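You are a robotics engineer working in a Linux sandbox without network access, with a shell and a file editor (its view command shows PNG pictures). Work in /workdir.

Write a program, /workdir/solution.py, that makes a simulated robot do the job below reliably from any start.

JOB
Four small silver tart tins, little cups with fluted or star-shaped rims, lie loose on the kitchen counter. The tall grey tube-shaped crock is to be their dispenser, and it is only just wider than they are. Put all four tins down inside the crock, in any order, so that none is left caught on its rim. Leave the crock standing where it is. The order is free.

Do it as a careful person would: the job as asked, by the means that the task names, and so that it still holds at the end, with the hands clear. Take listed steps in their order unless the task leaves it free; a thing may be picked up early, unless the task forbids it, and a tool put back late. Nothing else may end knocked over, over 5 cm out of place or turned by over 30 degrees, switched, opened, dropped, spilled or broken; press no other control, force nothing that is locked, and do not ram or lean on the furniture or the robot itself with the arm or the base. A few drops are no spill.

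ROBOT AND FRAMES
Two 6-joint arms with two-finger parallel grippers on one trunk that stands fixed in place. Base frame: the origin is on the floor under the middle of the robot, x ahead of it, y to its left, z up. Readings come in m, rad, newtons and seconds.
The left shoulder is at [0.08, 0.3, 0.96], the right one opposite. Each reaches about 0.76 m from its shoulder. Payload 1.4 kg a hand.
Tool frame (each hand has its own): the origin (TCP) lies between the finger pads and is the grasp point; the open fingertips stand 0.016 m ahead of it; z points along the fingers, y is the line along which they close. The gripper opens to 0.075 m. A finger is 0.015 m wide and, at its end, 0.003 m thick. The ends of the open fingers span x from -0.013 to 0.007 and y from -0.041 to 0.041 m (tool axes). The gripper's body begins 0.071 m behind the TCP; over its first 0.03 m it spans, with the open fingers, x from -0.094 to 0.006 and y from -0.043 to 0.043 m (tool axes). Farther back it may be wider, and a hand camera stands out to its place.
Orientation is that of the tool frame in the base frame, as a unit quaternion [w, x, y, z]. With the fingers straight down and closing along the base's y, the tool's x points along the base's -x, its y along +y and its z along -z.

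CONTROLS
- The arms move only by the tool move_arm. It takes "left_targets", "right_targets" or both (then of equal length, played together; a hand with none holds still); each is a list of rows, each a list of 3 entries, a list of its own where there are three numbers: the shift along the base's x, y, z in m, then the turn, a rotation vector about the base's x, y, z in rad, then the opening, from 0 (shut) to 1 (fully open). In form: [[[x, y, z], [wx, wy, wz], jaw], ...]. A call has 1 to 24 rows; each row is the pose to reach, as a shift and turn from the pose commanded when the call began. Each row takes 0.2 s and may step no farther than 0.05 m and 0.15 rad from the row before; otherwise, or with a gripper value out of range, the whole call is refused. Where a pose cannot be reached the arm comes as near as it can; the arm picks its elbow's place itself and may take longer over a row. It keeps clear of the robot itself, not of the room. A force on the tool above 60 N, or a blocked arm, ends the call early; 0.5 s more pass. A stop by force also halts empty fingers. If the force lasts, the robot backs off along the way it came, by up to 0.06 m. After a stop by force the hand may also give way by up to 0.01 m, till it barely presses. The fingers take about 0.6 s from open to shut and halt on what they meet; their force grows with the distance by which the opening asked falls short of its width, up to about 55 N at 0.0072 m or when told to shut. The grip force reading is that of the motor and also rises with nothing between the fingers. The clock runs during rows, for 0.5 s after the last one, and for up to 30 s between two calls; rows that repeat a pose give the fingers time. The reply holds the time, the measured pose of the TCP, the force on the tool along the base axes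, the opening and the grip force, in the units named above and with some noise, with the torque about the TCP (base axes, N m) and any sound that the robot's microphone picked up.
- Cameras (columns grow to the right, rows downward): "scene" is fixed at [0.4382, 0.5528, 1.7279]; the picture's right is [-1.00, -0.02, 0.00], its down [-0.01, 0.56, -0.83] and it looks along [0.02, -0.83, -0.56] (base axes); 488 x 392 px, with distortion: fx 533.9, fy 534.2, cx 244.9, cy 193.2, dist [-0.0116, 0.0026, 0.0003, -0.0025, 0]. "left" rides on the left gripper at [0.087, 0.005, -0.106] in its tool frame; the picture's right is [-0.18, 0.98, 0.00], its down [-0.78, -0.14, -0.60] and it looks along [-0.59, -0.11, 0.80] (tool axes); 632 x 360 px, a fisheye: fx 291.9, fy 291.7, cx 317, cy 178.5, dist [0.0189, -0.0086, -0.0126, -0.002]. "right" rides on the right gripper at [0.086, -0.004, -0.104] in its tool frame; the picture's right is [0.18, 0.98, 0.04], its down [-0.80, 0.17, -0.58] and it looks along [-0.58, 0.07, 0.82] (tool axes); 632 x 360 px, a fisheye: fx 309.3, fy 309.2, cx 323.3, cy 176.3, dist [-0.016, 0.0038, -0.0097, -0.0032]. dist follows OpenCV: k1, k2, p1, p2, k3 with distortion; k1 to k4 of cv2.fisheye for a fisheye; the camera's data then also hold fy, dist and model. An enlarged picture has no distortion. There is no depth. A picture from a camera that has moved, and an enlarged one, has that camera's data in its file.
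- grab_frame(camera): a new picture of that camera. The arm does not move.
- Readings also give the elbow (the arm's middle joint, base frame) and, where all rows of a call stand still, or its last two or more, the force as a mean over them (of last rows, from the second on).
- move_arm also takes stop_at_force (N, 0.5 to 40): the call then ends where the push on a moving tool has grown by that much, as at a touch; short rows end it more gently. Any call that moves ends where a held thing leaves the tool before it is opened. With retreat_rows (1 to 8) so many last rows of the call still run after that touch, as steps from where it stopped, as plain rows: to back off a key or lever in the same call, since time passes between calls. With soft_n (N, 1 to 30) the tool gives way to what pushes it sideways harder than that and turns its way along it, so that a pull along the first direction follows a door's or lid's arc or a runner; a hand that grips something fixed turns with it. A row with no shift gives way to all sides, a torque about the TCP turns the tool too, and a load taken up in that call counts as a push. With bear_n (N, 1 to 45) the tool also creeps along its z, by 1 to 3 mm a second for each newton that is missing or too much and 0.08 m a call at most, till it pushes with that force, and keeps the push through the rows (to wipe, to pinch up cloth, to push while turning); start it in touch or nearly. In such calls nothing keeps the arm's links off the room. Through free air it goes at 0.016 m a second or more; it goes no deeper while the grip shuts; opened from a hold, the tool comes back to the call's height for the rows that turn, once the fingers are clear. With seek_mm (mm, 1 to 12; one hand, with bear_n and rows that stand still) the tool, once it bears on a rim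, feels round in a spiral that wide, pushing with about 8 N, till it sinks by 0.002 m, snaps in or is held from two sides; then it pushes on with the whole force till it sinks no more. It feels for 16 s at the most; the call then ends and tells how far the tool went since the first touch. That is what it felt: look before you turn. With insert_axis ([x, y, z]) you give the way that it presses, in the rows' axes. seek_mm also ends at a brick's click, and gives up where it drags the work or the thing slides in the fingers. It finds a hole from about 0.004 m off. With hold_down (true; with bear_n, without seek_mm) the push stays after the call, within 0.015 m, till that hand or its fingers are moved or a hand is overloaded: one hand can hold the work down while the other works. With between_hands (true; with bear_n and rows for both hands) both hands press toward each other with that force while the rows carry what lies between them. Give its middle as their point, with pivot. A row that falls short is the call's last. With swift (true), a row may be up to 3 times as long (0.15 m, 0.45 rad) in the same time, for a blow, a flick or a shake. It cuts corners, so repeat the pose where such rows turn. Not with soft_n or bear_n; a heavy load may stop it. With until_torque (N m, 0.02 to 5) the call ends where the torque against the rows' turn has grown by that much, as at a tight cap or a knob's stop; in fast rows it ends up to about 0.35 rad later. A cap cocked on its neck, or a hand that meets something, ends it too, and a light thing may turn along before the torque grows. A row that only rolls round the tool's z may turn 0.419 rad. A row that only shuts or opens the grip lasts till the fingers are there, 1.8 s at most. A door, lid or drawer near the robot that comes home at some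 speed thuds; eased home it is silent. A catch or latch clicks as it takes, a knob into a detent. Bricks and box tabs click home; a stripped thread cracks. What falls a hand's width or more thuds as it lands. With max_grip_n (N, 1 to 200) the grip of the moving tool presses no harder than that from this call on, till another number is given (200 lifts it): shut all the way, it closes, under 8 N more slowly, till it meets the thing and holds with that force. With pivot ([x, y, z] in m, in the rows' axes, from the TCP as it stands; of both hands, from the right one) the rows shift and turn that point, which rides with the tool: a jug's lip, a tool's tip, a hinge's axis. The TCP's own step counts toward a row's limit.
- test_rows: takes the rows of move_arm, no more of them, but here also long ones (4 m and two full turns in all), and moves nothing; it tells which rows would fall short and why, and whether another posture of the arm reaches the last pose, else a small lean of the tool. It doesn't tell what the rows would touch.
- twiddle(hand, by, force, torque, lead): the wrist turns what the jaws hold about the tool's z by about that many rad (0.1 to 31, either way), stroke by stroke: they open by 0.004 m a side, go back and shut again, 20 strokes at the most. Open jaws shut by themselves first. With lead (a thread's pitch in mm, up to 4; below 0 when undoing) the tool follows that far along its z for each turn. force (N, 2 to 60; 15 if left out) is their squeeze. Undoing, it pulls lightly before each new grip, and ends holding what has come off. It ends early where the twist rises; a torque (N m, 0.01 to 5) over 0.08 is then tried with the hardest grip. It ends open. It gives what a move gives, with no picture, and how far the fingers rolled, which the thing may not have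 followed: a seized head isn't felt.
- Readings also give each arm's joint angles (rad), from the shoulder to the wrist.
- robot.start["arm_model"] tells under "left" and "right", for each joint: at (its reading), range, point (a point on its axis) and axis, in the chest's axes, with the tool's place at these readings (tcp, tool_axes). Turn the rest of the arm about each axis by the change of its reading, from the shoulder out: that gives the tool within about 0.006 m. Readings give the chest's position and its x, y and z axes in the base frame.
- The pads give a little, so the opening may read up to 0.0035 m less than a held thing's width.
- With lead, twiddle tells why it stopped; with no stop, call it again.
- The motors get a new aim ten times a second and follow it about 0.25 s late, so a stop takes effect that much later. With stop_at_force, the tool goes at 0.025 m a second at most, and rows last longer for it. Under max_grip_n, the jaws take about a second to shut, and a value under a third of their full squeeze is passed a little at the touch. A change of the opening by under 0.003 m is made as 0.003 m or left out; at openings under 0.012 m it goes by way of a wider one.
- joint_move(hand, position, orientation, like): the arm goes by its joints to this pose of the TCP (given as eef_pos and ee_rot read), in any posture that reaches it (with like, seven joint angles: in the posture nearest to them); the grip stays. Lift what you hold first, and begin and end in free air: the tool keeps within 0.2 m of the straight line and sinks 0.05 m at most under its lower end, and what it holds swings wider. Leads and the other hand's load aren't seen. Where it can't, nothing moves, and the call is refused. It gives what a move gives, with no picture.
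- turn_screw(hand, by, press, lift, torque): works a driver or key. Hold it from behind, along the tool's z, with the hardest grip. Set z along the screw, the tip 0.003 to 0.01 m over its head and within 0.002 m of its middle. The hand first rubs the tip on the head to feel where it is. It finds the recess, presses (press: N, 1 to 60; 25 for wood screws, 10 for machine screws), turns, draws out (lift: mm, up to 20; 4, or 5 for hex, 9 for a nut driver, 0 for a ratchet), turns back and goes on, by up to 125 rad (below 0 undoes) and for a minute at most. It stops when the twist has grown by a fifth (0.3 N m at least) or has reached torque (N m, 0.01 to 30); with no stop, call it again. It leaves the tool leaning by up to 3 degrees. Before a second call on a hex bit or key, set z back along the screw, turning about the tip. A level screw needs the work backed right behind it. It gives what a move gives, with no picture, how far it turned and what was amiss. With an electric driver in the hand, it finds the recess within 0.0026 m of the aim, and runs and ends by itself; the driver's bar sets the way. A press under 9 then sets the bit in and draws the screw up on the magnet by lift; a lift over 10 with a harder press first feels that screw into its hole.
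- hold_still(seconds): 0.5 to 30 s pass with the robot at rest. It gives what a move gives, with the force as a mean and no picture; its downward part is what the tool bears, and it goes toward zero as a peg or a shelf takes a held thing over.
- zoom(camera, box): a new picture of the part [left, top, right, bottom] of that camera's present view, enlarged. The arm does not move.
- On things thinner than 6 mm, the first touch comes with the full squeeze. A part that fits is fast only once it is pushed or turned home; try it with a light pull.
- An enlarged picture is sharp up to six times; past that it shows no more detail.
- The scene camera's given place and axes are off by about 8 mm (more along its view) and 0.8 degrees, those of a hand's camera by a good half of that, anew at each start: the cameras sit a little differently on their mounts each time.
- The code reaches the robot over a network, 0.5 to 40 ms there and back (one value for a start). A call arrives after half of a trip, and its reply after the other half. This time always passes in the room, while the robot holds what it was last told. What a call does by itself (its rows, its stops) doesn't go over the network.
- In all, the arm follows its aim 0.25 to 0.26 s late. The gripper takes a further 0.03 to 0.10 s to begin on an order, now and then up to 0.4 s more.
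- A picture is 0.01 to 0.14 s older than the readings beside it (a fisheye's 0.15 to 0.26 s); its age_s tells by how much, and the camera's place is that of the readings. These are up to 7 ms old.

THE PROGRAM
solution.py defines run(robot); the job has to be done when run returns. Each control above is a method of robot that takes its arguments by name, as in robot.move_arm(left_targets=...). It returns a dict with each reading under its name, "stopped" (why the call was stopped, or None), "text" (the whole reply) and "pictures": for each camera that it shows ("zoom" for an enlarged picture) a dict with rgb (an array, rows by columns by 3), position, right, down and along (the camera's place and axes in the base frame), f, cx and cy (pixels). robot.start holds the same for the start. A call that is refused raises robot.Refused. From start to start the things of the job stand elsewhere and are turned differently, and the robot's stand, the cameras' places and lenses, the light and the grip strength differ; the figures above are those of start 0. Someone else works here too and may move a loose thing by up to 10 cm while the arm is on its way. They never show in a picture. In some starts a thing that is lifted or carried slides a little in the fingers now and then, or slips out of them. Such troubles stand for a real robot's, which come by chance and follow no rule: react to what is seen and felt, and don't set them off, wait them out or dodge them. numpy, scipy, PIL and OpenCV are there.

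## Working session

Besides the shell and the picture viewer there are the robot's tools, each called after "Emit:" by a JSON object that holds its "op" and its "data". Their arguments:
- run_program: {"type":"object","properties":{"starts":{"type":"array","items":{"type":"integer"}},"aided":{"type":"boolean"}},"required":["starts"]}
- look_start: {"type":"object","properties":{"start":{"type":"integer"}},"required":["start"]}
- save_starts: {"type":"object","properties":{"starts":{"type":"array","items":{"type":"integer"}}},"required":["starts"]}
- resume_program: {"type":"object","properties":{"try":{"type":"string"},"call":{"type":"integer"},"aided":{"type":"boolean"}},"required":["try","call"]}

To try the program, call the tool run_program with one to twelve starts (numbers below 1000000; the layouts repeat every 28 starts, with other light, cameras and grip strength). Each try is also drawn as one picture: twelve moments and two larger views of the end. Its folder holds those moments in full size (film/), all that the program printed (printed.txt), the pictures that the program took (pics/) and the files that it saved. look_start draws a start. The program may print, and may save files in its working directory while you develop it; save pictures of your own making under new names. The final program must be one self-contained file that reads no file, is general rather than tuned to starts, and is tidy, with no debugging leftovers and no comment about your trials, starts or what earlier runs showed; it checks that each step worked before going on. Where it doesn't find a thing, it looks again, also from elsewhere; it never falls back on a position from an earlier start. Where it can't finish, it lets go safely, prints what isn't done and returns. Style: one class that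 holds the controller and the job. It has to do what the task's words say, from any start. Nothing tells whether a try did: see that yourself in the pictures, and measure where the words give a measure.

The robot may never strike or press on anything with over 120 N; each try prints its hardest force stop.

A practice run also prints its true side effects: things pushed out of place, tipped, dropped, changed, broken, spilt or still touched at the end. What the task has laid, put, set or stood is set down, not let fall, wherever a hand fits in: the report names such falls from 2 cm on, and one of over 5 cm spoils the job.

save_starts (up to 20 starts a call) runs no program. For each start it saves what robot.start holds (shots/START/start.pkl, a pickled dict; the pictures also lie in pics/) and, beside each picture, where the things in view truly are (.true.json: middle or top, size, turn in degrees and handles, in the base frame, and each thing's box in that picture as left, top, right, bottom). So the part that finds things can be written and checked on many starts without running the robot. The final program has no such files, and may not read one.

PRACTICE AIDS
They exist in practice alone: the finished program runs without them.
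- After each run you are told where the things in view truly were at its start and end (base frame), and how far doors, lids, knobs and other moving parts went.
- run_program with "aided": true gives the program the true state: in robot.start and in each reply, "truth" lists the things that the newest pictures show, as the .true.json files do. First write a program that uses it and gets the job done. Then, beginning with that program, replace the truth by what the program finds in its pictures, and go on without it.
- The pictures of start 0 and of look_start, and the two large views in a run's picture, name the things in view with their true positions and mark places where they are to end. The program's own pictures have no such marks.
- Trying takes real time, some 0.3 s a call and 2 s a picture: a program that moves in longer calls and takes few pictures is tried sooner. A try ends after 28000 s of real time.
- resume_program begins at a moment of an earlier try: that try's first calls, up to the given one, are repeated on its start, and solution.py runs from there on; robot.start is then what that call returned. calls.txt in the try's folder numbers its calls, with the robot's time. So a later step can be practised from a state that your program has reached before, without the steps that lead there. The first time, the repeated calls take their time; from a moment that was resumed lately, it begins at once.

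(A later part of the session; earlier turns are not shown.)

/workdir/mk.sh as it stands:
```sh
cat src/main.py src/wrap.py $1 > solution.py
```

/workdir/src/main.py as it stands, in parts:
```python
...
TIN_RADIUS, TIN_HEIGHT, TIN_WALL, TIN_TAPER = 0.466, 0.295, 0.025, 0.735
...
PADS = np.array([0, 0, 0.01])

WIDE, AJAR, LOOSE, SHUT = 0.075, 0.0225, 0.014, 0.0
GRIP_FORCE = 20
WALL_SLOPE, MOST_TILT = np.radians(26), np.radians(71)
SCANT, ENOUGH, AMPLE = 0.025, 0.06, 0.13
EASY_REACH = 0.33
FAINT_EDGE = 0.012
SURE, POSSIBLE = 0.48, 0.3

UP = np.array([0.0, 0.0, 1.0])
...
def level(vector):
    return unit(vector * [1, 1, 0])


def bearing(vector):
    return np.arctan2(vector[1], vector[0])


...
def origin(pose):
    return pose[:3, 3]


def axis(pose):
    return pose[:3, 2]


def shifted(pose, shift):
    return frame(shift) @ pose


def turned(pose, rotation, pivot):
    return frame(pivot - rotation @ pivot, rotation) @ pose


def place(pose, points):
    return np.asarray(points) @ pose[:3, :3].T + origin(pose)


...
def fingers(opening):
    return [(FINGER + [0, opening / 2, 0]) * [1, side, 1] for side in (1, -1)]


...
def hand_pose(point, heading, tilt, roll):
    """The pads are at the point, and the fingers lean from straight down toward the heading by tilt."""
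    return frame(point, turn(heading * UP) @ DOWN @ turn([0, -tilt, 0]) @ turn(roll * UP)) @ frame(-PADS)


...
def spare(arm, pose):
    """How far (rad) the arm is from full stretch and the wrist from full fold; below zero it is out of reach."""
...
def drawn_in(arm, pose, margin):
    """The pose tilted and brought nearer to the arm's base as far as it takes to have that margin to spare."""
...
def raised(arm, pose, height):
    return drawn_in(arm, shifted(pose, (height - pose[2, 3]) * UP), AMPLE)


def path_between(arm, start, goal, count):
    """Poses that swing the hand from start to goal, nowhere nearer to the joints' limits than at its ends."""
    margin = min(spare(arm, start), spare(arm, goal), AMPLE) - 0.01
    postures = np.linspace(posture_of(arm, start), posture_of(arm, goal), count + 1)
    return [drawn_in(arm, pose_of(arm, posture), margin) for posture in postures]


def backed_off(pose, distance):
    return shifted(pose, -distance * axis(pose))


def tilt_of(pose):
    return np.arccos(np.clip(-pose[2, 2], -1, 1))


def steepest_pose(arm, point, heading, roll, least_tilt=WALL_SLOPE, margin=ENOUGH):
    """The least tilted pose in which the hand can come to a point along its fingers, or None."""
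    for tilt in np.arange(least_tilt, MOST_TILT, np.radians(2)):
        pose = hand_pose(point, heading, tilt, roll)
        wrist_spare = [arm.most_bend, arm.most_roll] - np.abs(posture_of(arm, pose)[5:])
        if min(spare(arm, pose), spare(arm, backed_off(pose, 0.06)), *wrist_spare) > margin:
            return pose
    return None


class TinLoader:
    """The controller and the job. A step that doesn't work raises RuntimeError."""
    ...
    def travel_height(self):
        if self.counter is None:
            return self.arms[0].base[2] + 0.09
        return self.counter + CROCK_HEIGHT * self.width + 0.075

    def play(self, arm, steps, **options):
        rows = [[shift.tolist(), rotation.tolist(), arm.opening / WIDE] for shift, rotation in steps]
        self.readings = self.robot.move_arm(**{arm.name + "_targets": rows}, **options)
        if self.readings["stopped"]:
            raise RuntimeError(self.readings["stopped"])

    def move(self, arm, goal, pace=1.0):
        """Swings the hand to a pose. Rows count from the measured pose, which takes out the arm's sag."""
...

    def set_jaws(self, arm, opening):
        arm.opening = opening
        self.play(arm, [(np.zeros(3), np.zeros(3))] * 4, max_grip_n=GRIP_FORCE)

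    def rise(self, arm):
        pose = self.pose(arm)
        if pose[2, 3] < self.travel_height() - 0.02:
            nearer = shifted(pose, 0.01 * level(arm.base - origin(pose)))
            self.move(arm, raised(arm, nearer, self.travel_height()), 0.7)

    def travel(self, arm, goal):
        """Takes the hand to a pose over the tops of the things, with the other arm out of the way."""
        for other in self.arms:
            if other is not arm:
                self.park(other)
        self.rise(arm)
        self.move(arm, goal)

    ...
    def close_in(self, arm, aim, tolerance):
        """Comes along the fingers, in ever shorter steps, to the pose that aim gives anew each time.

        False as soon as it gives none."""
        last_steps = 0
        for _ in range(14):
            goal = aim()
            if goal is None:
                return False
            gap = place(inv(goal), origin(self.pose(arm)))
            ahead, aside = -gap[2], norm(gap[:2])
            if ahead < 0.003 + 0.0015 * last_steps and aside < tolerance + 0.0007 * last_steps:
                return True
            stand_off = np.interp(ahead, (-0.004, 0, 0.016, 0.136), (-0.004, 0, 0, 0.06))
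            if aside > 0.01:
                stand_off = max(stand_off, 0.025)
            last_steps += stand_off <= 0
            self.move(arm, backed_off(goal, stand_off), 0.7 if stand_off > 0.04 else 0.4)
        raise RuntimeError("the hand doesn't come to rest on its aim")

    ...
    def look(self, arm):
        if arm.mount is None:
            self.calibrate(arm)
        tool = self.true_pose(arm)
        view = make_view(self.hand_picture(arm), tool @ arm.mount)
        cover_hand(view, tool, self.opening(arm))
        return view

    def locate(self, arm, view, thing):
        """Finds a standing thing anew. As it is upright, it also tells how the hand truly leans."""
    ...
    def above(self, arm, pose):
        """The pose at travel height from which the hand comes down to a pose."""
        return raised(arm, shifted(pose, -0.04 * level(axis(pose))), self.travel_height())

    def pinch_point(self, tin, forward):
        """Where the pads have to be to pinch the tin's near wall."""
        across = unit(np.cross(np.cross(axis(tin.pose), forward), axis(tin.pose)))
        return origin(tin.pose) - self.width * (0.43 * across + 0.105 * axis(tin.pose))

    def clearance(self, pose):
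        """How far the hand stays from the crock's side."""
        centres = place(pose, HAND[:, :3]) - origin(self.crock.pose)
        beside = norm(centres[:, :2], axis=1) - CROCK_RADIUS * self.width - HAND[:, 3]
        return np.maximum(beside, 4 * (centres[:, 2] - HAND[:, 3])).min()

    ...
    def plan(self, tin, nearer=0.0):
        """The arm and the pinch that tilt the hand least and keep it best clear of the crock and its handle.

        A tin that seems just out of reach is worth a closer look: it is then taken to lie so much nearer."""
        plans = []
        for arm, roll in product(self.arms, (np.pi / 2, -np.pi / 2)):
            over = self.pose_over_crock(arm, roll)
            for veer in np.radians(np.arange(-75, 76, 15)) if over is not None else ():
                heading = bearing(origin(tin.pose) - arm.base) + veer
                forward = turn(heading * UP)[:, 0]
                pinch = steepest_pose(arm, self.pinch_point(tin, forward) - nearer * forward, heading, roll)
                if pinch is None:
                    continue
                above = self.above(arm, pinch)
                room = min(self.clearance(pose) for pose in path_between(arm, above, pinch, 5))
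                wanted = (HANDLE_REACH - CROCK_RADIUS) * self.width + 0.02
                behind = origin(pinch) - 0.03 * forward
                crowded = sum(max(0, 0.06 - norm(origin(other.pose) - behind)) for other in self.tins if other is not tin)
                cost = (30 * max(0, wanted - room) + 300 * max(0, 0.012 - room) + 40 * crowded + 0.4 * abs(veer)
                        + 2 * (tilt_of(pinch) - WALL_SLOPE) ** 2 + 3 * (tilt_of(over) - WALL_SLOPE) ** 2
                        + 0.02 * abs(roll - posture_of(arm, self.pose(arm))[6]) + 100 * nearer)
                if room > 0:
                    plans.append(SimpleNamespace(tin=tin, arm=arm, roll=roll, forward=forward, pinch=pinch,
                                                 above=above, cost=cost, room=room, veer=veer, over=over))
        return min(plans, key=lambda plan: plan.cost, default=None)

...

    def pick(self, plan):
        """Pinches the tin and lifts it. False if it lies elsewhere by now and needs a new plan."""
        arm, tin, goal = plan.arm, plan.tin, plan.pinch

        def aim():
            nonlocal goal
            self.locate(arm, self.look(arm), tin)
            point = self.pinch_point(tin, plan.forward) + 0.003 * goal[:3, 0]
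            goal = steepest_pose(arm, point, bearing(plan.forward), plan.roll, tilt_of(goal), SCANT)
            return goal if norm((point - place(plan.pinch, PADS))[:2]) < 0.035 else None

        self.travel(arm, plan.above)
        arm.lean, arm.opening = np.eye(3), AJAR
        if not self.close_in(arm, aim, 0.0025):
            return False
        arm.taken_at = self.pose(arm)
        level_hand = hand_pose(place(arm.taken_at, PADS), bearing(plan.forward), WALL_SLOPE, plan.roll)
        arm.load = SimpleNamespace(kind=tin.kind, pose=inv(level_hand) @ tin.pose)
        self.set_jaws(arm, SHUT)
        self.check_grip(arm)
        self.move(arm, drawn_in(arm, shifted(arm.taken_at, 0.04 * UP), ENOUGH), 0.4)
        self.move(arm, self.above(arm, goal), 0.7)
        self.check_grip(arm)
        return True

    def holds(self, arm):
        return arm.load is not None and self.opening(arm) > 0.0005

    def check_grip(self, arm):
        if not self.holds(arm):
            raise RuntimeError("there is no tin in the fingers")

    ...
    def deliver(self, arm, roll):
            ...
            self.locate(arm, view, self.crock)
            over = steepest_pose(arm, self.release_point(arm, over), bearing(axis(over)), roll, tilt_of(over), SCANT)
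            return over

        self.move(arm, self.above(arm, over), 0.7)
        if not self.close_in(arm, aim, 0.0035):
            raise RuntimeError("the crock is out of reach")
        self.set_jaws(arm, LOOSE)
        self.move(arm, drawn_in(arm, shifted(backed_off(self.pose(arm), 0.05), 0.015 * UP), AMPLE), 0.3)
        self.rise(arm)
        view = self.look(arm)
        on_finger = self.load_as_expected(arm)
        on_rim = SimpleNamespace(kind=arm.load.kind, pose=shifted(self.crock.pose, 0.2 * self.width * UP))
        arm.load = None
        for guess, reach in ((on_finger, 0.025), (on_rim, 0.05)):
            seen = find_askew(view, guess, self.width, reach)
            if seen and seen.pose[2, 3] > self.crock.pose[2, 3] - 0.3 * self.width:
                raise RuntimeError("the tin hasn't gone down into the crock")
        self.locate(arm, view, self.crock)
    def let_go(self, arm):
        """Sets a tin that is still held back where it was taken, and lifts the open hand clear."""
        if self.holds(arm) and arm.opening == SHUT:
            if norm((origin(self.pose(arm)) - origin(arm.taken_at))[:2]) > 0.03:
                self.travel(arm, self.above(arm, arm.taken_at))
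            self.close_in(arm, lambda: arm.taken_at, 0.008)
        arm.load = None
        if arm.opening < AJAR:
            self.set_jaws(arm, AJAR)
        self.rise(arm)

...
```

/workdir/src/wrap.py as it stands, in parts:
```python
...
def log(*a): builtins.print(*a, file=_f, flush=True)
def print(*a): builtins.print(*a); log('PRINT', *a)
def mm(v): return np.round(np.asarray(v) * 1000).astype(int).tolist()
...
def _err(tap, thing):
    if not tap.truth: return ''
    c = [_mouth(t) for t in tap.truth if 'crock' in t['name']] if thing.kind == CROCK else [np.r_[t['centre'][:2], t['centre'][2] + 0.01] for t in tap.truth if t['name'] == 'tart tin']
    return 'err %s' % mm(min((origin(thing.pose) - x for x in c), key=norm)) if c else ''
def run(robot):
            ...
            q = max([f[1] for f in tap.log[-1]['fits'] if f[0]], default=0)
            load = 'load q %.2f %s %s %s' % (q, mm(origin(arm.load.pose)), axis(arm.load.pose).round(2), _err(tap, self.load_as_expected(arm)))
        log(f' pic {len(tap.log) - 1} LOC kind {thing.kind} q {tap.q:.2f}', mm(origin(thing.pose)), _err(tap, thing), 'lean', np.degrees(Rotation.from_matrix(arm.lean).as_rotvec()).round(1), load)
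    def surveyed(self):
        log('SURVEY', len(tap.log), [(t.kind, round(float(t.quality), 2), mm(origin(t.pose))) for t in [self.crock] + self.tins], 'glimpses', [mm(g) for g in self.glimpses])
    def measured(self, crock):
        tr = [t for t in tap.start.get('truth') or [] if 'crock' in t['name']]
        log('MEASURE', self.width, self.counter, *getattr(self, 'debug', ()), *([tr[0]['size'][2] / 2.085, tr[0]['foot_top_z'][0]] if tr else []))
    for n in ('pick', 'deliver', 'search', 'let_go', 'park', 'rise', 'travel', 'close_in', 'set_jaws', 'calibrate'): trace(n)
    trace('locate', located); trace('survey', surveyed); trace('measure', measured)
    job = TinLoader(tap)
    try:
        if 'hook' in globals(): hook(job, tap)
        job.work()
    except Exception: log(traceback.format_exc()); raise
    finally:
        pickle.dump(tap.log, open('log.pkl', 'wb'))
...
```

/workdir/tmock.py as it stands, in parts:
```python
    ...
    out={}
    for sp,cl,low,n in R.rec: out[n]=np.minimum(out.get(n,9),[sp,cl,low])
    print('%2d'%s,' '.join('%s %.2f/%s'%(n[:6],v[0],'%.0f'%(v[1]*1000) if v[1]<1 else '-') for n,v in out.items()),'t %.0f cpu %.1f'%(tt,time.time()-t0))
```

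View /workdir/shots/20/pics/000_scene.png

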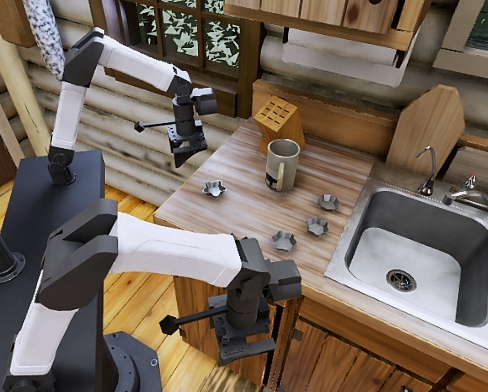

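```bash
cd /workdir && cp src/main.py src/main_v2.py && python3 - <<'EOF'
import re
s=open('src/main.py').read()
def rep(a,b,n=1):
    global s
    assert s.count(a)>=1,a
    s=s.replace(a,b) if n==0 else s.replace(a,b,n)
rep('''WIDE, AJAR, LOOSE, SHUT = 0.075, 0.0225, 0.014, 0.0
GRIP_FORCE = 20
WALL_SLOPE, MOST_TILT = np.radians(26), np.radians(71)
SCANT, ENOUGH, AMPLE = 0.025, 0.06, 0.13
EASY_REACH = 0.33
FAINT_EDGE = 0.012
SURE, POSSIBLE = 0.48, 0.3
''','''# Openings of the jaws.
WIDE, AJAR, LOOSE, NARROW, SHUT = 0.075, 0.027, 0.014, 0.01, 0.0
GRIP_FORCE = 20
# Tilts of the fingers from straight down: along a tin's wall, the most for a safe pinch, the most of all.
WALL_SLOPE, SAFE_TILT, MOST_TILT = np.radians([26, 59, 69])
# Margins to an arm's limits, as spare() gives them.
SCANT, ENOUGH, AMPLE = 0.025, 0.06, 0.13
EASY_REACH = 0.33
DRAG = 0.07
FAINT_EDGE = 0.012
# Qualities of a match.
SURE, POSSIBLE = 0.48, 0.3
''')
rep('''        if min(spare(arm, pose), spare(arm, backed_off(pose, 0.06)), *wrist_spare) > margin:
''','''        wanted = np.interp(tilt, (SAFE_TILT, MOST_TILT), (margin, SCANT))
        if min(spare(arm, pose), spare(arm, backed_off(pose, 0.06)), *wrist_spare) > wanted:
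''')
rep('''    def set_jaws(self, arm, opening):
        arm.opening = opening
        self.play(arm, [(np.zeros(3), np.zeros(3))] * 4, max_grip_n=GRIP_FORCE)

    def rise(self, arm):
        pose = self.pose(arm)
        if pose[2, 3] < self.travel_height() - 0.02:
            nearer = shifted(pose, 0.01 * level(arm.base - origin(pose)))
            self.move(arm, raised(arm, nearer, self.travel_height()), 0.7)
''','''    def set_jaws(self, arm, opening, climb=0.0):
        arm.opening = opening
        self.play(arm, [(share * climb * UP, np.zeros(3)) for share in (0.5, 1, 1, 1)], max_grip_n=GRIP_FORCE)

    def rise(self, arm):
        """Lifts the hand to travel height; from near the counter it first backs out from under a tin's rim."""
        if self.counter is not None and self.pose(arm)[2, 3] < self.counter + 0.05:
            self.move(arm, drawn_in(arm, shifted(backed_off(self.pose(arm), 0.03), 0.02 * UP), ENOUGH), 0.4)
        pose = self.pose(arm)
        if pose[2, 3] < self.travel_height() - 0.02:
            nearer = shifted(pose, 0.01 * level(arm.base - origin(pose)))
            self.move(arm, raised(arm, nearer, self.travel_height()), 0.7)
''')
rep('''        False as soon as it gives none."""
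        last_steps = 0
        for _ in range(14):
''','''        The hand backs off where it is far beside its line or held up. False as soon as aim gives no pose."""
        last_steps, stand_off = 0, 1
        for _ in range(16):
''')
rep('''            stand_off = np.interp(ahead, (-0.004, 0, 0.016, 0.136), (-0.004, 0, 0, 0.06))
            if aside > 0.01:
                stand_off = max(stand_off, 0.025)
''','''            held_up = stand_off <= 0 and ahead > 0.009
            stand_off = np.interp(ahead, (-0.004, 0, 0.016, 0.136), (-0.004, 0, 0, 0.06))
            if held_up or aside > 0.008:
                stand_off = max(stand_off, 0.02)
''')
rep('self.width * (0.43 * across + 0.105 * axis(tin.pose))','self.width * (0.39 * across + 0.105 * axis(tin.pose))')
rep('''                room = min(self.clearance(pose) for pose in path_between(arm, above, pinch, 5))
''','''                dragged = shifted(pinch, -DRAG * forward * (tilt_of(pinch) > SAFE_TILT))
                room = min(self.clearance(pose) for pose in (*path_between(arm, above, pinch, 5), dragged))
''')
a=s.index('    def pick(self, plan):'); b=s.index('    def holds(self, arm):')
s=s[:a]+'''    def headroom(self, arm, pinch, tin):
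        """How far above the pinch the hand has to stay while its open fingers would touch the counter."""
        lowest = place(turned(pinch, arm.lean, origin(pinch)), np.vstack(fingers(AJAR)))[:, 2].min()
        return max(0, tin.pose[2, 3] - TIN_HEIGHT * self.width + 0.001 - lowest)

    def straddle(self, plan):
        """Sets the open fingers astride the tin's wall and gives the pinch; None if the tin lies elsewhere by now."""
        arm, tin, pinch = plan.arm, plan.tin, plan.pinch

        def aim():
            nonlocal pinch
            self.locate(arm, self.look(arm), tin)
            point = self.pinch_point(tin, plan.forward) + 0.003 * pinch[:3, 0]
            near = norm(point - origin(self.pose(arm))) < 0.05
            limits = (tilt_of(pinch), SCANT) if near else (WALL_SLOPE, ENOUGH)
            pinch = steepest_pose(arm, point, bearing(plan.forward), plan.roll, *limits)
            if pinch is None or norm((point - place(plan.pinch, PADS))[:2]) > 0.035:
                return None
            return shifted(pinch, self.headroom(arm, pinch, tin) * UP)

        self.travel(arm, plan.above)
        arm.lean, arm.opening = np.eye(3), AJAR
        return pinch if self.close_in(arm, aim, 0.003) else None

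    def pick(self, plan):
        """Pinches the tin and lifts it. False if it needs a new plan: it was moved, or was first dragged nearer."""
        arm, tin, pinch = plan.arm, plan.tin, self.straddle(plan)
        if pinch is None:
            return False
        height = max(0, self.pose(arm)[2, 3] - pinch[2, 3])
        if tilt_of(pinch) > SAFE_TILT:
            self.set_jaws(arm, NARROW, -height)
            self.move(arm, shifted(self.pose(arm), -DRAG * plan.forward), 0.25)
            self.set_jaws(arm, AJAR, height)
            tin.pose = shifted(tin.pose, -DRAG * plan.forward)
            return False
        self.set_jaws(arm, SHUT, -height)
        arm.taken_at = self.pose(arm)
        level_hand = hand_pose(place(arm.taken_at, PADS), bearing(plan.forward), WALL_SLOPE, plan.roll)
        arm.load = SimpleNamespace(kind=tin.kind, pose=inv(level_hand) @ tin.pose)
        self.check_grip(arm)
        self.move(arm, drawn_in(arm, shifted(arm.taken_at, 0.04 * UP), ENOUGH), 0.4)
        self.move(arm, self.above(arm, pinch), 0.7)
        self.check_grip(arm)
        return True

'''+s[b:]
rep('''        self.move(arm, drawn_in(arm, shifted(backed_off(self.pose(arm), 0.05), 0.015 * UP), AMPLE), 0.3)
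        self.rise(arm)
''','''        self.move(arm, drawn_in(arm, shifted(self.pose(arm), 0.03 * UP), SCANT), 0.3)
        self.move(arm, self.above(arm, over), 0.5)
''')
rep('''            self.set_jaws(arm, AJAR)
        self.rise(arm)''','''            self.set_jaws(arm, AJAR, 0.003)
        self.rise(arm)''')
open('src/main.py','w').write(s)

w=open('src/wrap.py').read()
w=w.replace('''    for n in ('pick', 'deliver', 'search',''','''    ci = TinLoader.close_in
    def close_in(self, arm, aim, tol):
        def aim2():
            g = aim()
            if g is not None:
                gap = place(inv(g), origin(self.pose(arm))); sg = np.sign(g[2, 1])
                log('   GAP %s ahead %.1f fwd %.1f side %.1f tilt %.0f' % (tap.stack[0], -gap[2] * 1000, sg * gap[1] * 1000, gap[0] * 1000, np.degrees(tilt_of(g))))
            return g
        return ci(self, arm, aim2, tol)
    TinLoader.close_in = close_in
    for n in ('pick', 'deliver', 'search',''')
w=w.replace("""    return 'err %s' % mm(min((origin(thing.pose) - x for x in c), key=norm)) if c else ''""","""    if not c: return ''
    x = min(c, key=lambda x: norm(origin(thing.pose) - x)); return 'err %s true %s' % (mm(origin(thing.pose) - x), mm(x))""")
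open('src/wrap.py','w').write(w)
EOF
sed -i 's/for sp,cl,low,n in R.rec/for sp,cl,low,n in R.rec/' tmock.py; time python3 tmock.py 0 4 5 6 12 17 20 23 27
```

```text
 0 rise 0.13/- park 0.13/- travel 0.12/57 close_ 0.08/-9 pick 0.06/- delive 0.15/-9 t 107 cpu 1.3
 4 rise 0.13/- park 0.13/57 travel 0.13/57 close_ 0.07/-5 pick 0.06/- delive 0.03/-5 t 110 cpu 2.4
 5 rise 0.13/- park 0.13/- travel 0.12/57 close_ 0.06/-4 pick 0.07/- delive 0.03/-4 t 104 cpu 2.6
 6 rise 0.13/- park 0.13/- travel 0.12/58 close_ 0.08/-7 pick 0.07/- delive 0.05/-7 t 107 cpu 2.6
12 rise 0.13/- park 0.13/- travel 0.13/56 close_ 0.10/-3 pick 0.06/- delive 0.05/-3 t 100 cpu 2.3
17 rise 0.14/- park 0.13/- travel 0.12/57 close_ 0.09/-6 pick 0.07/- delive 0.03/-6 t 107 cpu 2.5
20 rise 0.13/- park 0.13/57 travel 0.12/57 close_ 0.06/-5 pick 0.06/- delive 0.04/-5 t 145 cpu 3.4
23 rise 0.13/- park 0.13/57 travel 0.12/57 close_ 0.08/-6 pick 0.07/- delive 0.04/-6 t 111 cpu 2.3
27 rise 0.14/- park 0.14/58 travel 0.15/58 close_ 0.12/-124 pick 0.32/-126 delive 0.05/-7 t 117 cpu 2.1
real	0m21.958s
user	0m22.101s
sys	0m0.048s
```

```bash
cd /workdir && sh mk.sh && cat > gaps.py <<'EOF'
import sys,glob,re,numpy as np
np.set_printoptions(suppress=True,precision=1)
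rows={'pick':[], 'deliver':[]}
for d in sorted(sum((glob.glob(f'runs/{a}*') for a in sys.argv[1:]),[])):
    T=open(d+'/out.txt').read(); seqs=[]; cur=None; last=None
    for l in T.split('\n'):
        m=re.match(r'\s+GAP (\w+) ahead (\S+) fwd (\S+) side (\S+) tilt (\S+)',l)
        if l.startswith('PICK'): last=None
        if m and m[1] in rows:
            if m[1]!=last: cur=[]; seqs.append((m[1],cur)); last=m[1]
            cur.append([float(x) for x in m.groups()[1:]])
    for k,c in seqs: rows[k].append(np.array(c))
    cr=re.findall(r'LOC kind 0 .*? true (\[.*?\])',T)
    mv=np.linalg.norm(np.subtract(eval(cr[0]),eval(cr[-1]))) if cr else -1
    print(d[5:],' '.join('%s%d'%(k[0],len(c)) for k,c in seqs),'grip',re.findall(r'pick/set_jaws.* open 0.0(\d\d)',T),'crock moved %.0f'%mv,[x[:60] for x in re.findall(r'PRINT (Tr.*|Not.*)',T)])
for k,R in rows.items():
    first=np.array([r[r[:,0]<15][0] for r in R if (r[:,0]<15).any()]); fin=np.array([r[-1] for r in R if r[-1][0]<15])
    print(k,len(R),'entry mean',first.mean(0)[:3],'sd',first.std(0)[:3],'min',first.min(0)[:3],'max',first.max(0)[:3],'| final mean',fin.mean(0)[:3],'sd',fin.std(0)[:3])
EOF
```

```text
(no output)
```

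Emit:
{"op": "run_program", "data": {"starts": [55,76,104,48,34,40], "aided": true}}

```text
start 55: the program ran to its end; ended at 190 s after 163 calls; force stops 0; side effects: none; picture: runs/018_start55/film.png
truly, at the start (base frame, m): tart tin middle [0.436, -0.175, 0.842], turned 119.0 degrees; utensil crock middle [0.566, 0.038, 0.897], turned 80.0 degrees; tart tin middle [0.569, -0.131, 0.842], turned 126.0 degrees; tart tin middle [0.524, 0.143, 0.842], turned -110.0 degrees; tart tin middle [0.407, 0.015, 0.842], turned 135.0 degrees; candle drawer middle [0.56, 0.021, 0.717], slid to 0.0 (shut 0.0, open 0.333); drinking water tap middle [0.764, -0.41, 0.884], turned to -0.0 degrees (shut 0.0, open 50.0); faucet spout middle [0.743, -0.545, 0.9], turned to 0.0 degrees (shut 0.0, open 92.0)
truly, at the end (base frame, m): tart tin middle [0.547, 0.042, 0.857], turned 126.0 degrees; utensil crock middle [0.566, 0.038, 0.897], turned 80.0 degrees; tart tin middle [0.548, 0.042, 0.866], turned 161.0 degrees; tart tin middle [0.549, 0.042, 0.874], turned -98.0 degrees; tart tin middle [0.548, 0.042, 0.849], turned 125.0 degrees
truly, parts that move: candle drawer slides from 0 (shut) to 333 (open) mm: 0 at the start, 0 to 0 on the way, 0 at the end; drinking water tap turns from 0 (shut) to 50 (open) degrees: -0 at the start, -0 to -0 on the way, -0 at the end; faucet spout turns from 0 (shut) to 92 (open) degrees: 0 at the start, 0 to 0 on the way, 0 at the end; paper towel roll turns from 0 (shut) to 360 (open) degrees: -0 at the start, -0 to -0 on the way, -0 at the end
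All four tins are down inside the crock.
time 182 cpu 49 pics 83

start 76: the program ran to its end; ended at 209 s after 177 calls; force stops 0; side effects: none; picture: runs/018_start76/film.png
truly, at the start (base frame, m): tart tin middle [0.715, -0.064, 0.877], turned -50.0 degrees; utensil crock middle [0.672, 0.111, 0.934], turned -24.0 degrees; tart tin middle [0.781, 0.01, 0.877], turned -53.0 degrees; tart tin middle [0.484, 0.136, 0.877], turned 51.0 degrees; tart tin middle [0.615, -0.091, 0.877], turned 151.0 degrees; candle drawer middle [0.587, 0.08, 0.75], slid to 0.0 (shut 0.0, open 0.34); slotted wooden block middle [0.727, 0.28, 0.961], turned 27.0 degrees
truly, at the end (base frame, m): tart tin middle [0.681, 0.133, 0.902], turned -93.0 degrees; utensil crock middle [0.672, 0.111, 0.934], turned -24.0 degrees; tart tin middle [0.678, 0.133, 0.91], turned -84.0 degrees; tart tin middle [0.681, 0.133, 0.884], turned 42.0 degrees; tart tin middle [0.681, 0.134, 0.893], turned 176.0 degrees
truly, parts that move: candle drawer slides from 0 (shut) to 340 (open) mm: 0 at the start, 0 to 0 on the way, 0 at the end; paper towel roll turns from 0 (shut) to 360 (open) degrees: 0 at the start, 0 to 0 on the way, 0 at the end; drinking water tap turns from 0 (shut) to 50 (open) degrees: -0 at the start, -0 to -0 on the way, -0 at the end; faucet spout turns from 0 (shut) to 92 (open) degrees: 0 at the start, 0 to 0 on the way, 0 at the end; hot tap turns from 0 (shut) to 70 (open) degrees: 0 at the start, 0 to 0 on the way, 0 at the end
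All four tins are down inside the crock.
time 202 cpu 48 pics 86

start 104: the program ran to its end; ended at 242 s after 216 calls; force stops 0; side effects: none; picture: runs/018_start104/film.png
truly, at the start (base frame, m): tart tin middle [0.715, -0.064, 0.877], turned -50.0 degrees; utensil crock middle [0.672, 0.111, 0.934], turned -24.0 degrees; tart tin middle [0.781, 0.01, 0.877], turned -53.0 degrees; tart tin middle [0.484, 0.136, 0.877], turned 51.0 degrees; tart tin middle [0.615, -0.091, 0.877], turned 151.0 degrees; candle drawer middle [0.587, 0.08, 0.75], slid to 0.0 (shut 0.0, open 0.34); slotted wooden block middle [0.727, 0.28, 0.961], turned 27.0 degrees
truly, at the end (base frame, m): tart tin middle [0.681, 0.132, 0.902], turned -43.0 degrees; utensil crock middle [0.672, 0.111, 0.934], turned -24.0 degrees; tart tin middle [0.68, 0.131, 0.911], turned -43.0 degrees; tart tin middle [0.68, 0.132, 0.884], turned 37.0 degrees; tart tin middle [0.68, 0.132, 0.893], turned -133.0 degrees
truly, parts that move: candle drawer slides from 0 (shut) to 340 (open) mm: 0 at the start, 0 to 0 on the way, 0 at the end; paper towel roll turns from 0 (shut) to 360 (open) degrees: 0 at the start, 0 to 0 on the way, 0 at the end; drinking water tap turns from 0 (shut) to 50 (open) degrees: -0 at the start, -0 to -0 on the way, -0 at the end; faucet spout turns from 0 (shut) to 92 (open) degrees: 0 at the start, 0 to 0 on the way, 0 at the end; hot tap turns from 0 (shut) to 70 (open) degrees: 0 at the start, 0 to 0 on the way, 0 at the end
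All four tins are down inside the crock.
time 234 cpu 56 pics 103

start 48: the program ran to its end; ended at 226 s after 199 calls; force stops 0; side effects: none; picture: runs/018_start48/film.png
truly, at the start (base frame, m): tart tin middle [0.715, -0.064, 0.877], turned -50.0 degrees; utensil crock middle [0.672, 0.111, 0.934], turned -24.0 degrees; tart tin middle [0.781, 0.01, 0.877], turned -53.0 degrees; tart tin middle [0.484, 0.136, 0.877], turned 51.0 degrees; tart tin middle [0.615, -0.091, 0.877], turned 151.0 degrees; candle drawer middle [0.587, 0.08, 0.75], slid to 0.0 (shut 0.0, open 0.34); slotted wooden block middle [0.727, 0.28, 0.961], turned 27.0 degrees
truly, at the end (base frame, m): tart tin middle [0.675, 0.128, 0.905], turned -77.0 degrees; utensil crock middle [0.672, 0.111, 0.934], turned -24.0 degrees; tart tin middle [0.68, 0.128, 0.913], turned -77.0 degrees; tart tin middle [0.677, 0.128, 0.884], turned 54.0 degrees; tart tin middle [0.67, 0.127, 0.897], turned 155.0 degrees
truly, parts that move: candle drawer slides from 0 (shut) to 340 (open) mm: 0 at the start, 0 to 0 on the way, 0 at the end; paper towel roll turns from 0 (shut) to 360 (open) degrees: 0 at the start, 0 to 0 on the way, 0 at the end; drinking water tap turns from 0 (shut) to 50 (open) degrees: -0 at the start, -0 to -0 on the way, -0 at the end; hot tap turns from 0 (shut) to 70 (open) degrees: 0 at the start, 0 to 0 on the way, 0 at the end; faucet spout turns from 0 (shut) to 92 (open) degrees: 0 at the start, 0 to 0 on the way, 0 at the end
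All four tins are down inside the crock.
time 218 cpu 49 pics 94

start 34: the program ran to its end; ended at 170 s after 151 calls; force stops 0; side effects: none; picture: runs/018_start34/film.png
truly, at the start (base frame, m): tart tin middle [0.587, -0.096, 0.883], turned 81.0 degrees; utensil crock middle [0.626, 0.154, 0.945], turned -134.0 degrees; tart tin middle [0.694, -0.093, 0.883], turned -99.0 degrees; tart tin middle [0.422, 0.242, 0.883], turned 115.0 degrees; tart tin middle [0.525, 0.014, 0.883], turned -12.0 degrees; candle drawer middle [0.574, 0.076, 0.752], slid to 0.0 (shut 0.0, open 0.348)
truly, at the end (base frame, m): tart tin middle [0.636, 0.142, 0.913], turned 77.0 degrees; utensil crock middle [0.625, 0.154, 0.945], turned -134.0 degrees; tart tin middle [0.646, 0.137, 0.923], turned -125.0 degrees; tart tin middle [0.639, 0.141, 0.891], turned 77.0 degrees; tart tin middle [0.632, 0.142, 0.904], turned 35.0 degrees
truly, parts that move: candle drawer slides from 0 (shut) to 348 (open) mm: 0 at the start, 0 to 0 on the way, 0 at the end; paper towel roll turns from 0 (shut) to 360 (open) degrees: -0 at the start, -0 to -0 on the way, -0 at the end; drinking water tap turns from 0 (shut) to 50 (open) degrees: -0 at the start, -0 to -0 on the way, -0 at the end; hot tap turns from 0 (shut) to 70 (open) degrees: 0 at the start, 0 to 0 on the way, 0 at the end; faucet spout turns from 0 (shut) to 92 (open) degrees: 0 at the start, 0 to 0 on the way, 0 at the end
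All four tins are down inside the crock.
time 163 cpu 42 pics 79

start 40: the program ran to its end; ended at 165 s after 149 calls; force stops 0; side effects: none; picture: runs/018_start40/film.png
truly, at the start (base frame, m): tart tin middle [0.584, -0.181, 0.853], turned 26.0 degrees; utensil crock middle [0.713, -0.012, 0.908], turned 68.0 degrees; tart tin middle [0.695, -0.197, 0.853], turned -40.0 degrees; tart tin middle [0.505, 0.042, 0.853], turned -77.0 degrees; tart tin middle [0.484, -0.086, 0.853], turned 7.0 degrees; candle drawer middle [0.62, -0.019, 0.727], slid to 0.0 (shut 0.0, open 0.334)
truly, at the end (base frame, m): tart tin middle [0.69, -0.005, 0.859], turned 2.0 degrees; utensil crock middle [0.713, -0.012, 0.908], turned 68.0 degrees; tart tin middle [0.697, -0.005, 0.889], turned -7.0 degrees; tart tin middle [0.685, -0.005, 0.871], turned -90.0 degrees; tart tin middle [0.697, -0.005, 0.88], turned -5.0 degrees
truly, parts that move: candle drawer slides from 0 (shut) to 334 (open) mm: 0 at the start, 0 to 0 on the way, 0 at the end; drinking water tap turns from 0 (shut) to 50 (open) degrees: -0 at the start, -0 to -0 on the way, -0 at the end; hot tap turns from 0 (shut) to 70 (open) degrees: 0 at the start, 0 to 0 on the way, 0 at the end; faucet spout turns from 0 (shut) to 92 (open) degrees: 0 at the start, 0 to 0 on the way, 0 at the end; paper towel roll turns from 0 (shut) to 360 (open) degrees: -0 at the start, -0 to -0 on the way, -0 at the end
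All four tins are down inside the crock.
time 157 cpu 44 pics 77
```

```bash
cd /workdir && python3 gaps.py 018; grep -v "^ pic\|park" runs/018_start104/out.txt | cut -c1-170 | sed -n '/tilt 5[0-9] heading/,$p' | head -120
```

```text
018_start104 p10 d7 p5 d10 p1 p5 d4 p5 p4 p4 d3 grip ['03', '04', '08', '12', '27', '08'] crock moved 0 []
018_start34 p5 d4 p7 d4 p5 d4 p5 d4 grip ['03', '02', '02', '05'] crock moved 1 []
018_start40 p5 d4 p4 d4 p5 d5 p5 d4 grip ['04', '02', '01', '05'] crock moved 0 []
018_start48 p6 d5 p5 d4 p5 p6 d5 p4 p2 p5 d3 grip ['03', '05', '11', '27', '03', '11', '27', '01'] crock moved 0 []
018_start55 p2 p6 d4 p6 d4 p5 d4 p5 d4 grip ['04', '04', '03', '08'] crock moved 0 []
018_start76 p5 d4 p5 d4 p5 p5 d4 p4 p5 d3 grip ['03', '04', '09', '27', '04', '11', '26', '03'] crock moved 0 []
pick 33 entry mean [ 5.5 -1.5  0.5] sd [2.5 2.8 1.5] min [ 1.3 -8.1 -1.9] max [10.3  3.1  4.1] | final mean [ 0.4 -0.4 -0. ] sd [2.1 2.  1.2]
deliver 24 entry mean [ 6.1 -1.   0.2] sd [4.7 5.  1.7] min [-4.1 -7.1 -4.1] max [13.3 18.1  4.4] | final mean [-0.7  0.   0.1] sd [2.1 2.4 1.2]
PICK right kind 10 [753, -14, 901] roll 90 tilt 56 heading 22 cost 2.07
  t=195.6 travel/rise right n=4 d=[-23, -9, 38] rot=0 at [699, -38, 926] err [0, -2, -20] F [7.5, 2.9, 0.4] open 0.0272 
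  t=197.5 travel/rise right n=7 d=[-35, -14, 146] rot=5 at [665, -54, 1068] err [2, -1, -4] F [0.3, -0.4, -1.9] open 0.0272 
  t=202.2 pick/travel right n=21 d=[-10, -1, 3] rot=133 at [652, -51, 1087] err [-3, 3, 16] F [1.2, 0.7, 1.8] open 0.0272 
  t=204.3 pick/travel right n=8 d=[19, 4, -15] rot=47 at [673, -48, 1059] err [1, 0, -12] F [8.2, 2.5, 2.0] open 0.0272 
   GAP pick ahead 126.2 fwd 98.3 side -8.9 tilt 54
  t=206.2 pick/close_in right n=6 d=[-4, 8, -121] rot=4 at [670, -44, 962] err [1, -5, 24] F [1.4, -0.5, 3.0] open 0.0272 
  t=207.1 pick/close_in right n=2 d=[-1, 5, -24] rot=2 at [666, -39, 923] err [-4, 1, -14] F [-4.7, -2.0, -0.1] open 0.0272 
   GAP pick ahead 56.1 fwd -12.9 side -2.0 tilt 56
  t=208.6 pick/close_in right n=4 d=[34, 16, -9] rot=4 at [702, -22, 922] err [3, 1, 8] F [-8.6, -2.7, -0.2] open 0.0272 
   GAP pick ahead 20.8 fwd 6.5 side -1.1 tilt 56
  t=209.8 pick/close_in right n=3 d=[10, 5, -16] rot=1 at [714, -16, 906] err [1, 0, 0] F [-9.7, -4.0, 0.1] open 0.0272 
   GAP pick ahead 2.9 fwd 0.1 side -0.7 tilt 56
  t=211.2 pick/set_jaws right n=4 d=[0, 0, -8] rot=0 at [714, -17, 898] err [0, -1, 0] F [4.2, 1.2, 0.4] open 0.0084 
  t=212.5 pick right n=4 d=[0, 0, 40] rot=0 at [712, -16, 933] err [-2, 1, -5] F [4.5, 1.2, 0.4] open 0.005 
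  t=214.5 pick right n=7 d=[-46, -19, 139] rot=3 at [669, -33, 1053] err [3, 2, -19] F [-2.0, 0.0, -2.8] open 0.005 
  t=216.2 deliver right n=6 d=[-43, 124, 19] rot=15 at [624, 88, 1080] err [-2, -3, 9] F [3.0, 1.4, 0.4] open 0.005 
   GAP deliver ahead 44.5 fwd 32.3 side -13.9 tilt 66
  t=217.7 deliver/close_in right n=4 d=[0, 17, -39] rot=1 at [621, 104, 1061] err [-2, 0, 20] F [-0.7, -0.8, 2.4] open 0.005 
  t=218.8 deliver/close_in right n=3 d=[2, 0, -20] rot=2 at [623, 105, 1035] err [-1, 1, -6] F [-3.6, -2.1, -0.7] open 0.005 
   GAP deliver ahead 18.1 fwd -3.7 side -1.0 tilt 66
  t=220.2 deliver/close_in right n=3 d=[14, 11, -4] rot=0 at [638, 115, 1032] err [2, 0, 0] F [3.7, 1.6, 1.7] open 0.005 
   GAP deliver ahead 0.5 fwd -1.1 side -0.5 tilt 66
  t=221.9 deliver/set_jaws right n=4 d=[0, 0, 0] rot=0 at [637, 116, 1031] err [-1, 1, -1] F [-1.4, -1.2, 0.1] open 0.014 
  t=223.2 deliver right n=4 d=[0, 0, 30] rot=0 at [638, 115, 1064] err [1, 0, 2] F [1.9, 0.5, 2.2] open 0.014 
  t=224.6 deliver right n=4 d=[-33, -22, 8] rot=1 at [606, 97, 1062] err [1, 3, -9] F [7.4, 3.5, 2.4] open 0.014 
SURVEY 103 [(0, 0.89, [700, 132, 997])] glimpses []
PRINT All four tins are down inside the crock.
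PRINT time 234 cpu 56 pics 103
```

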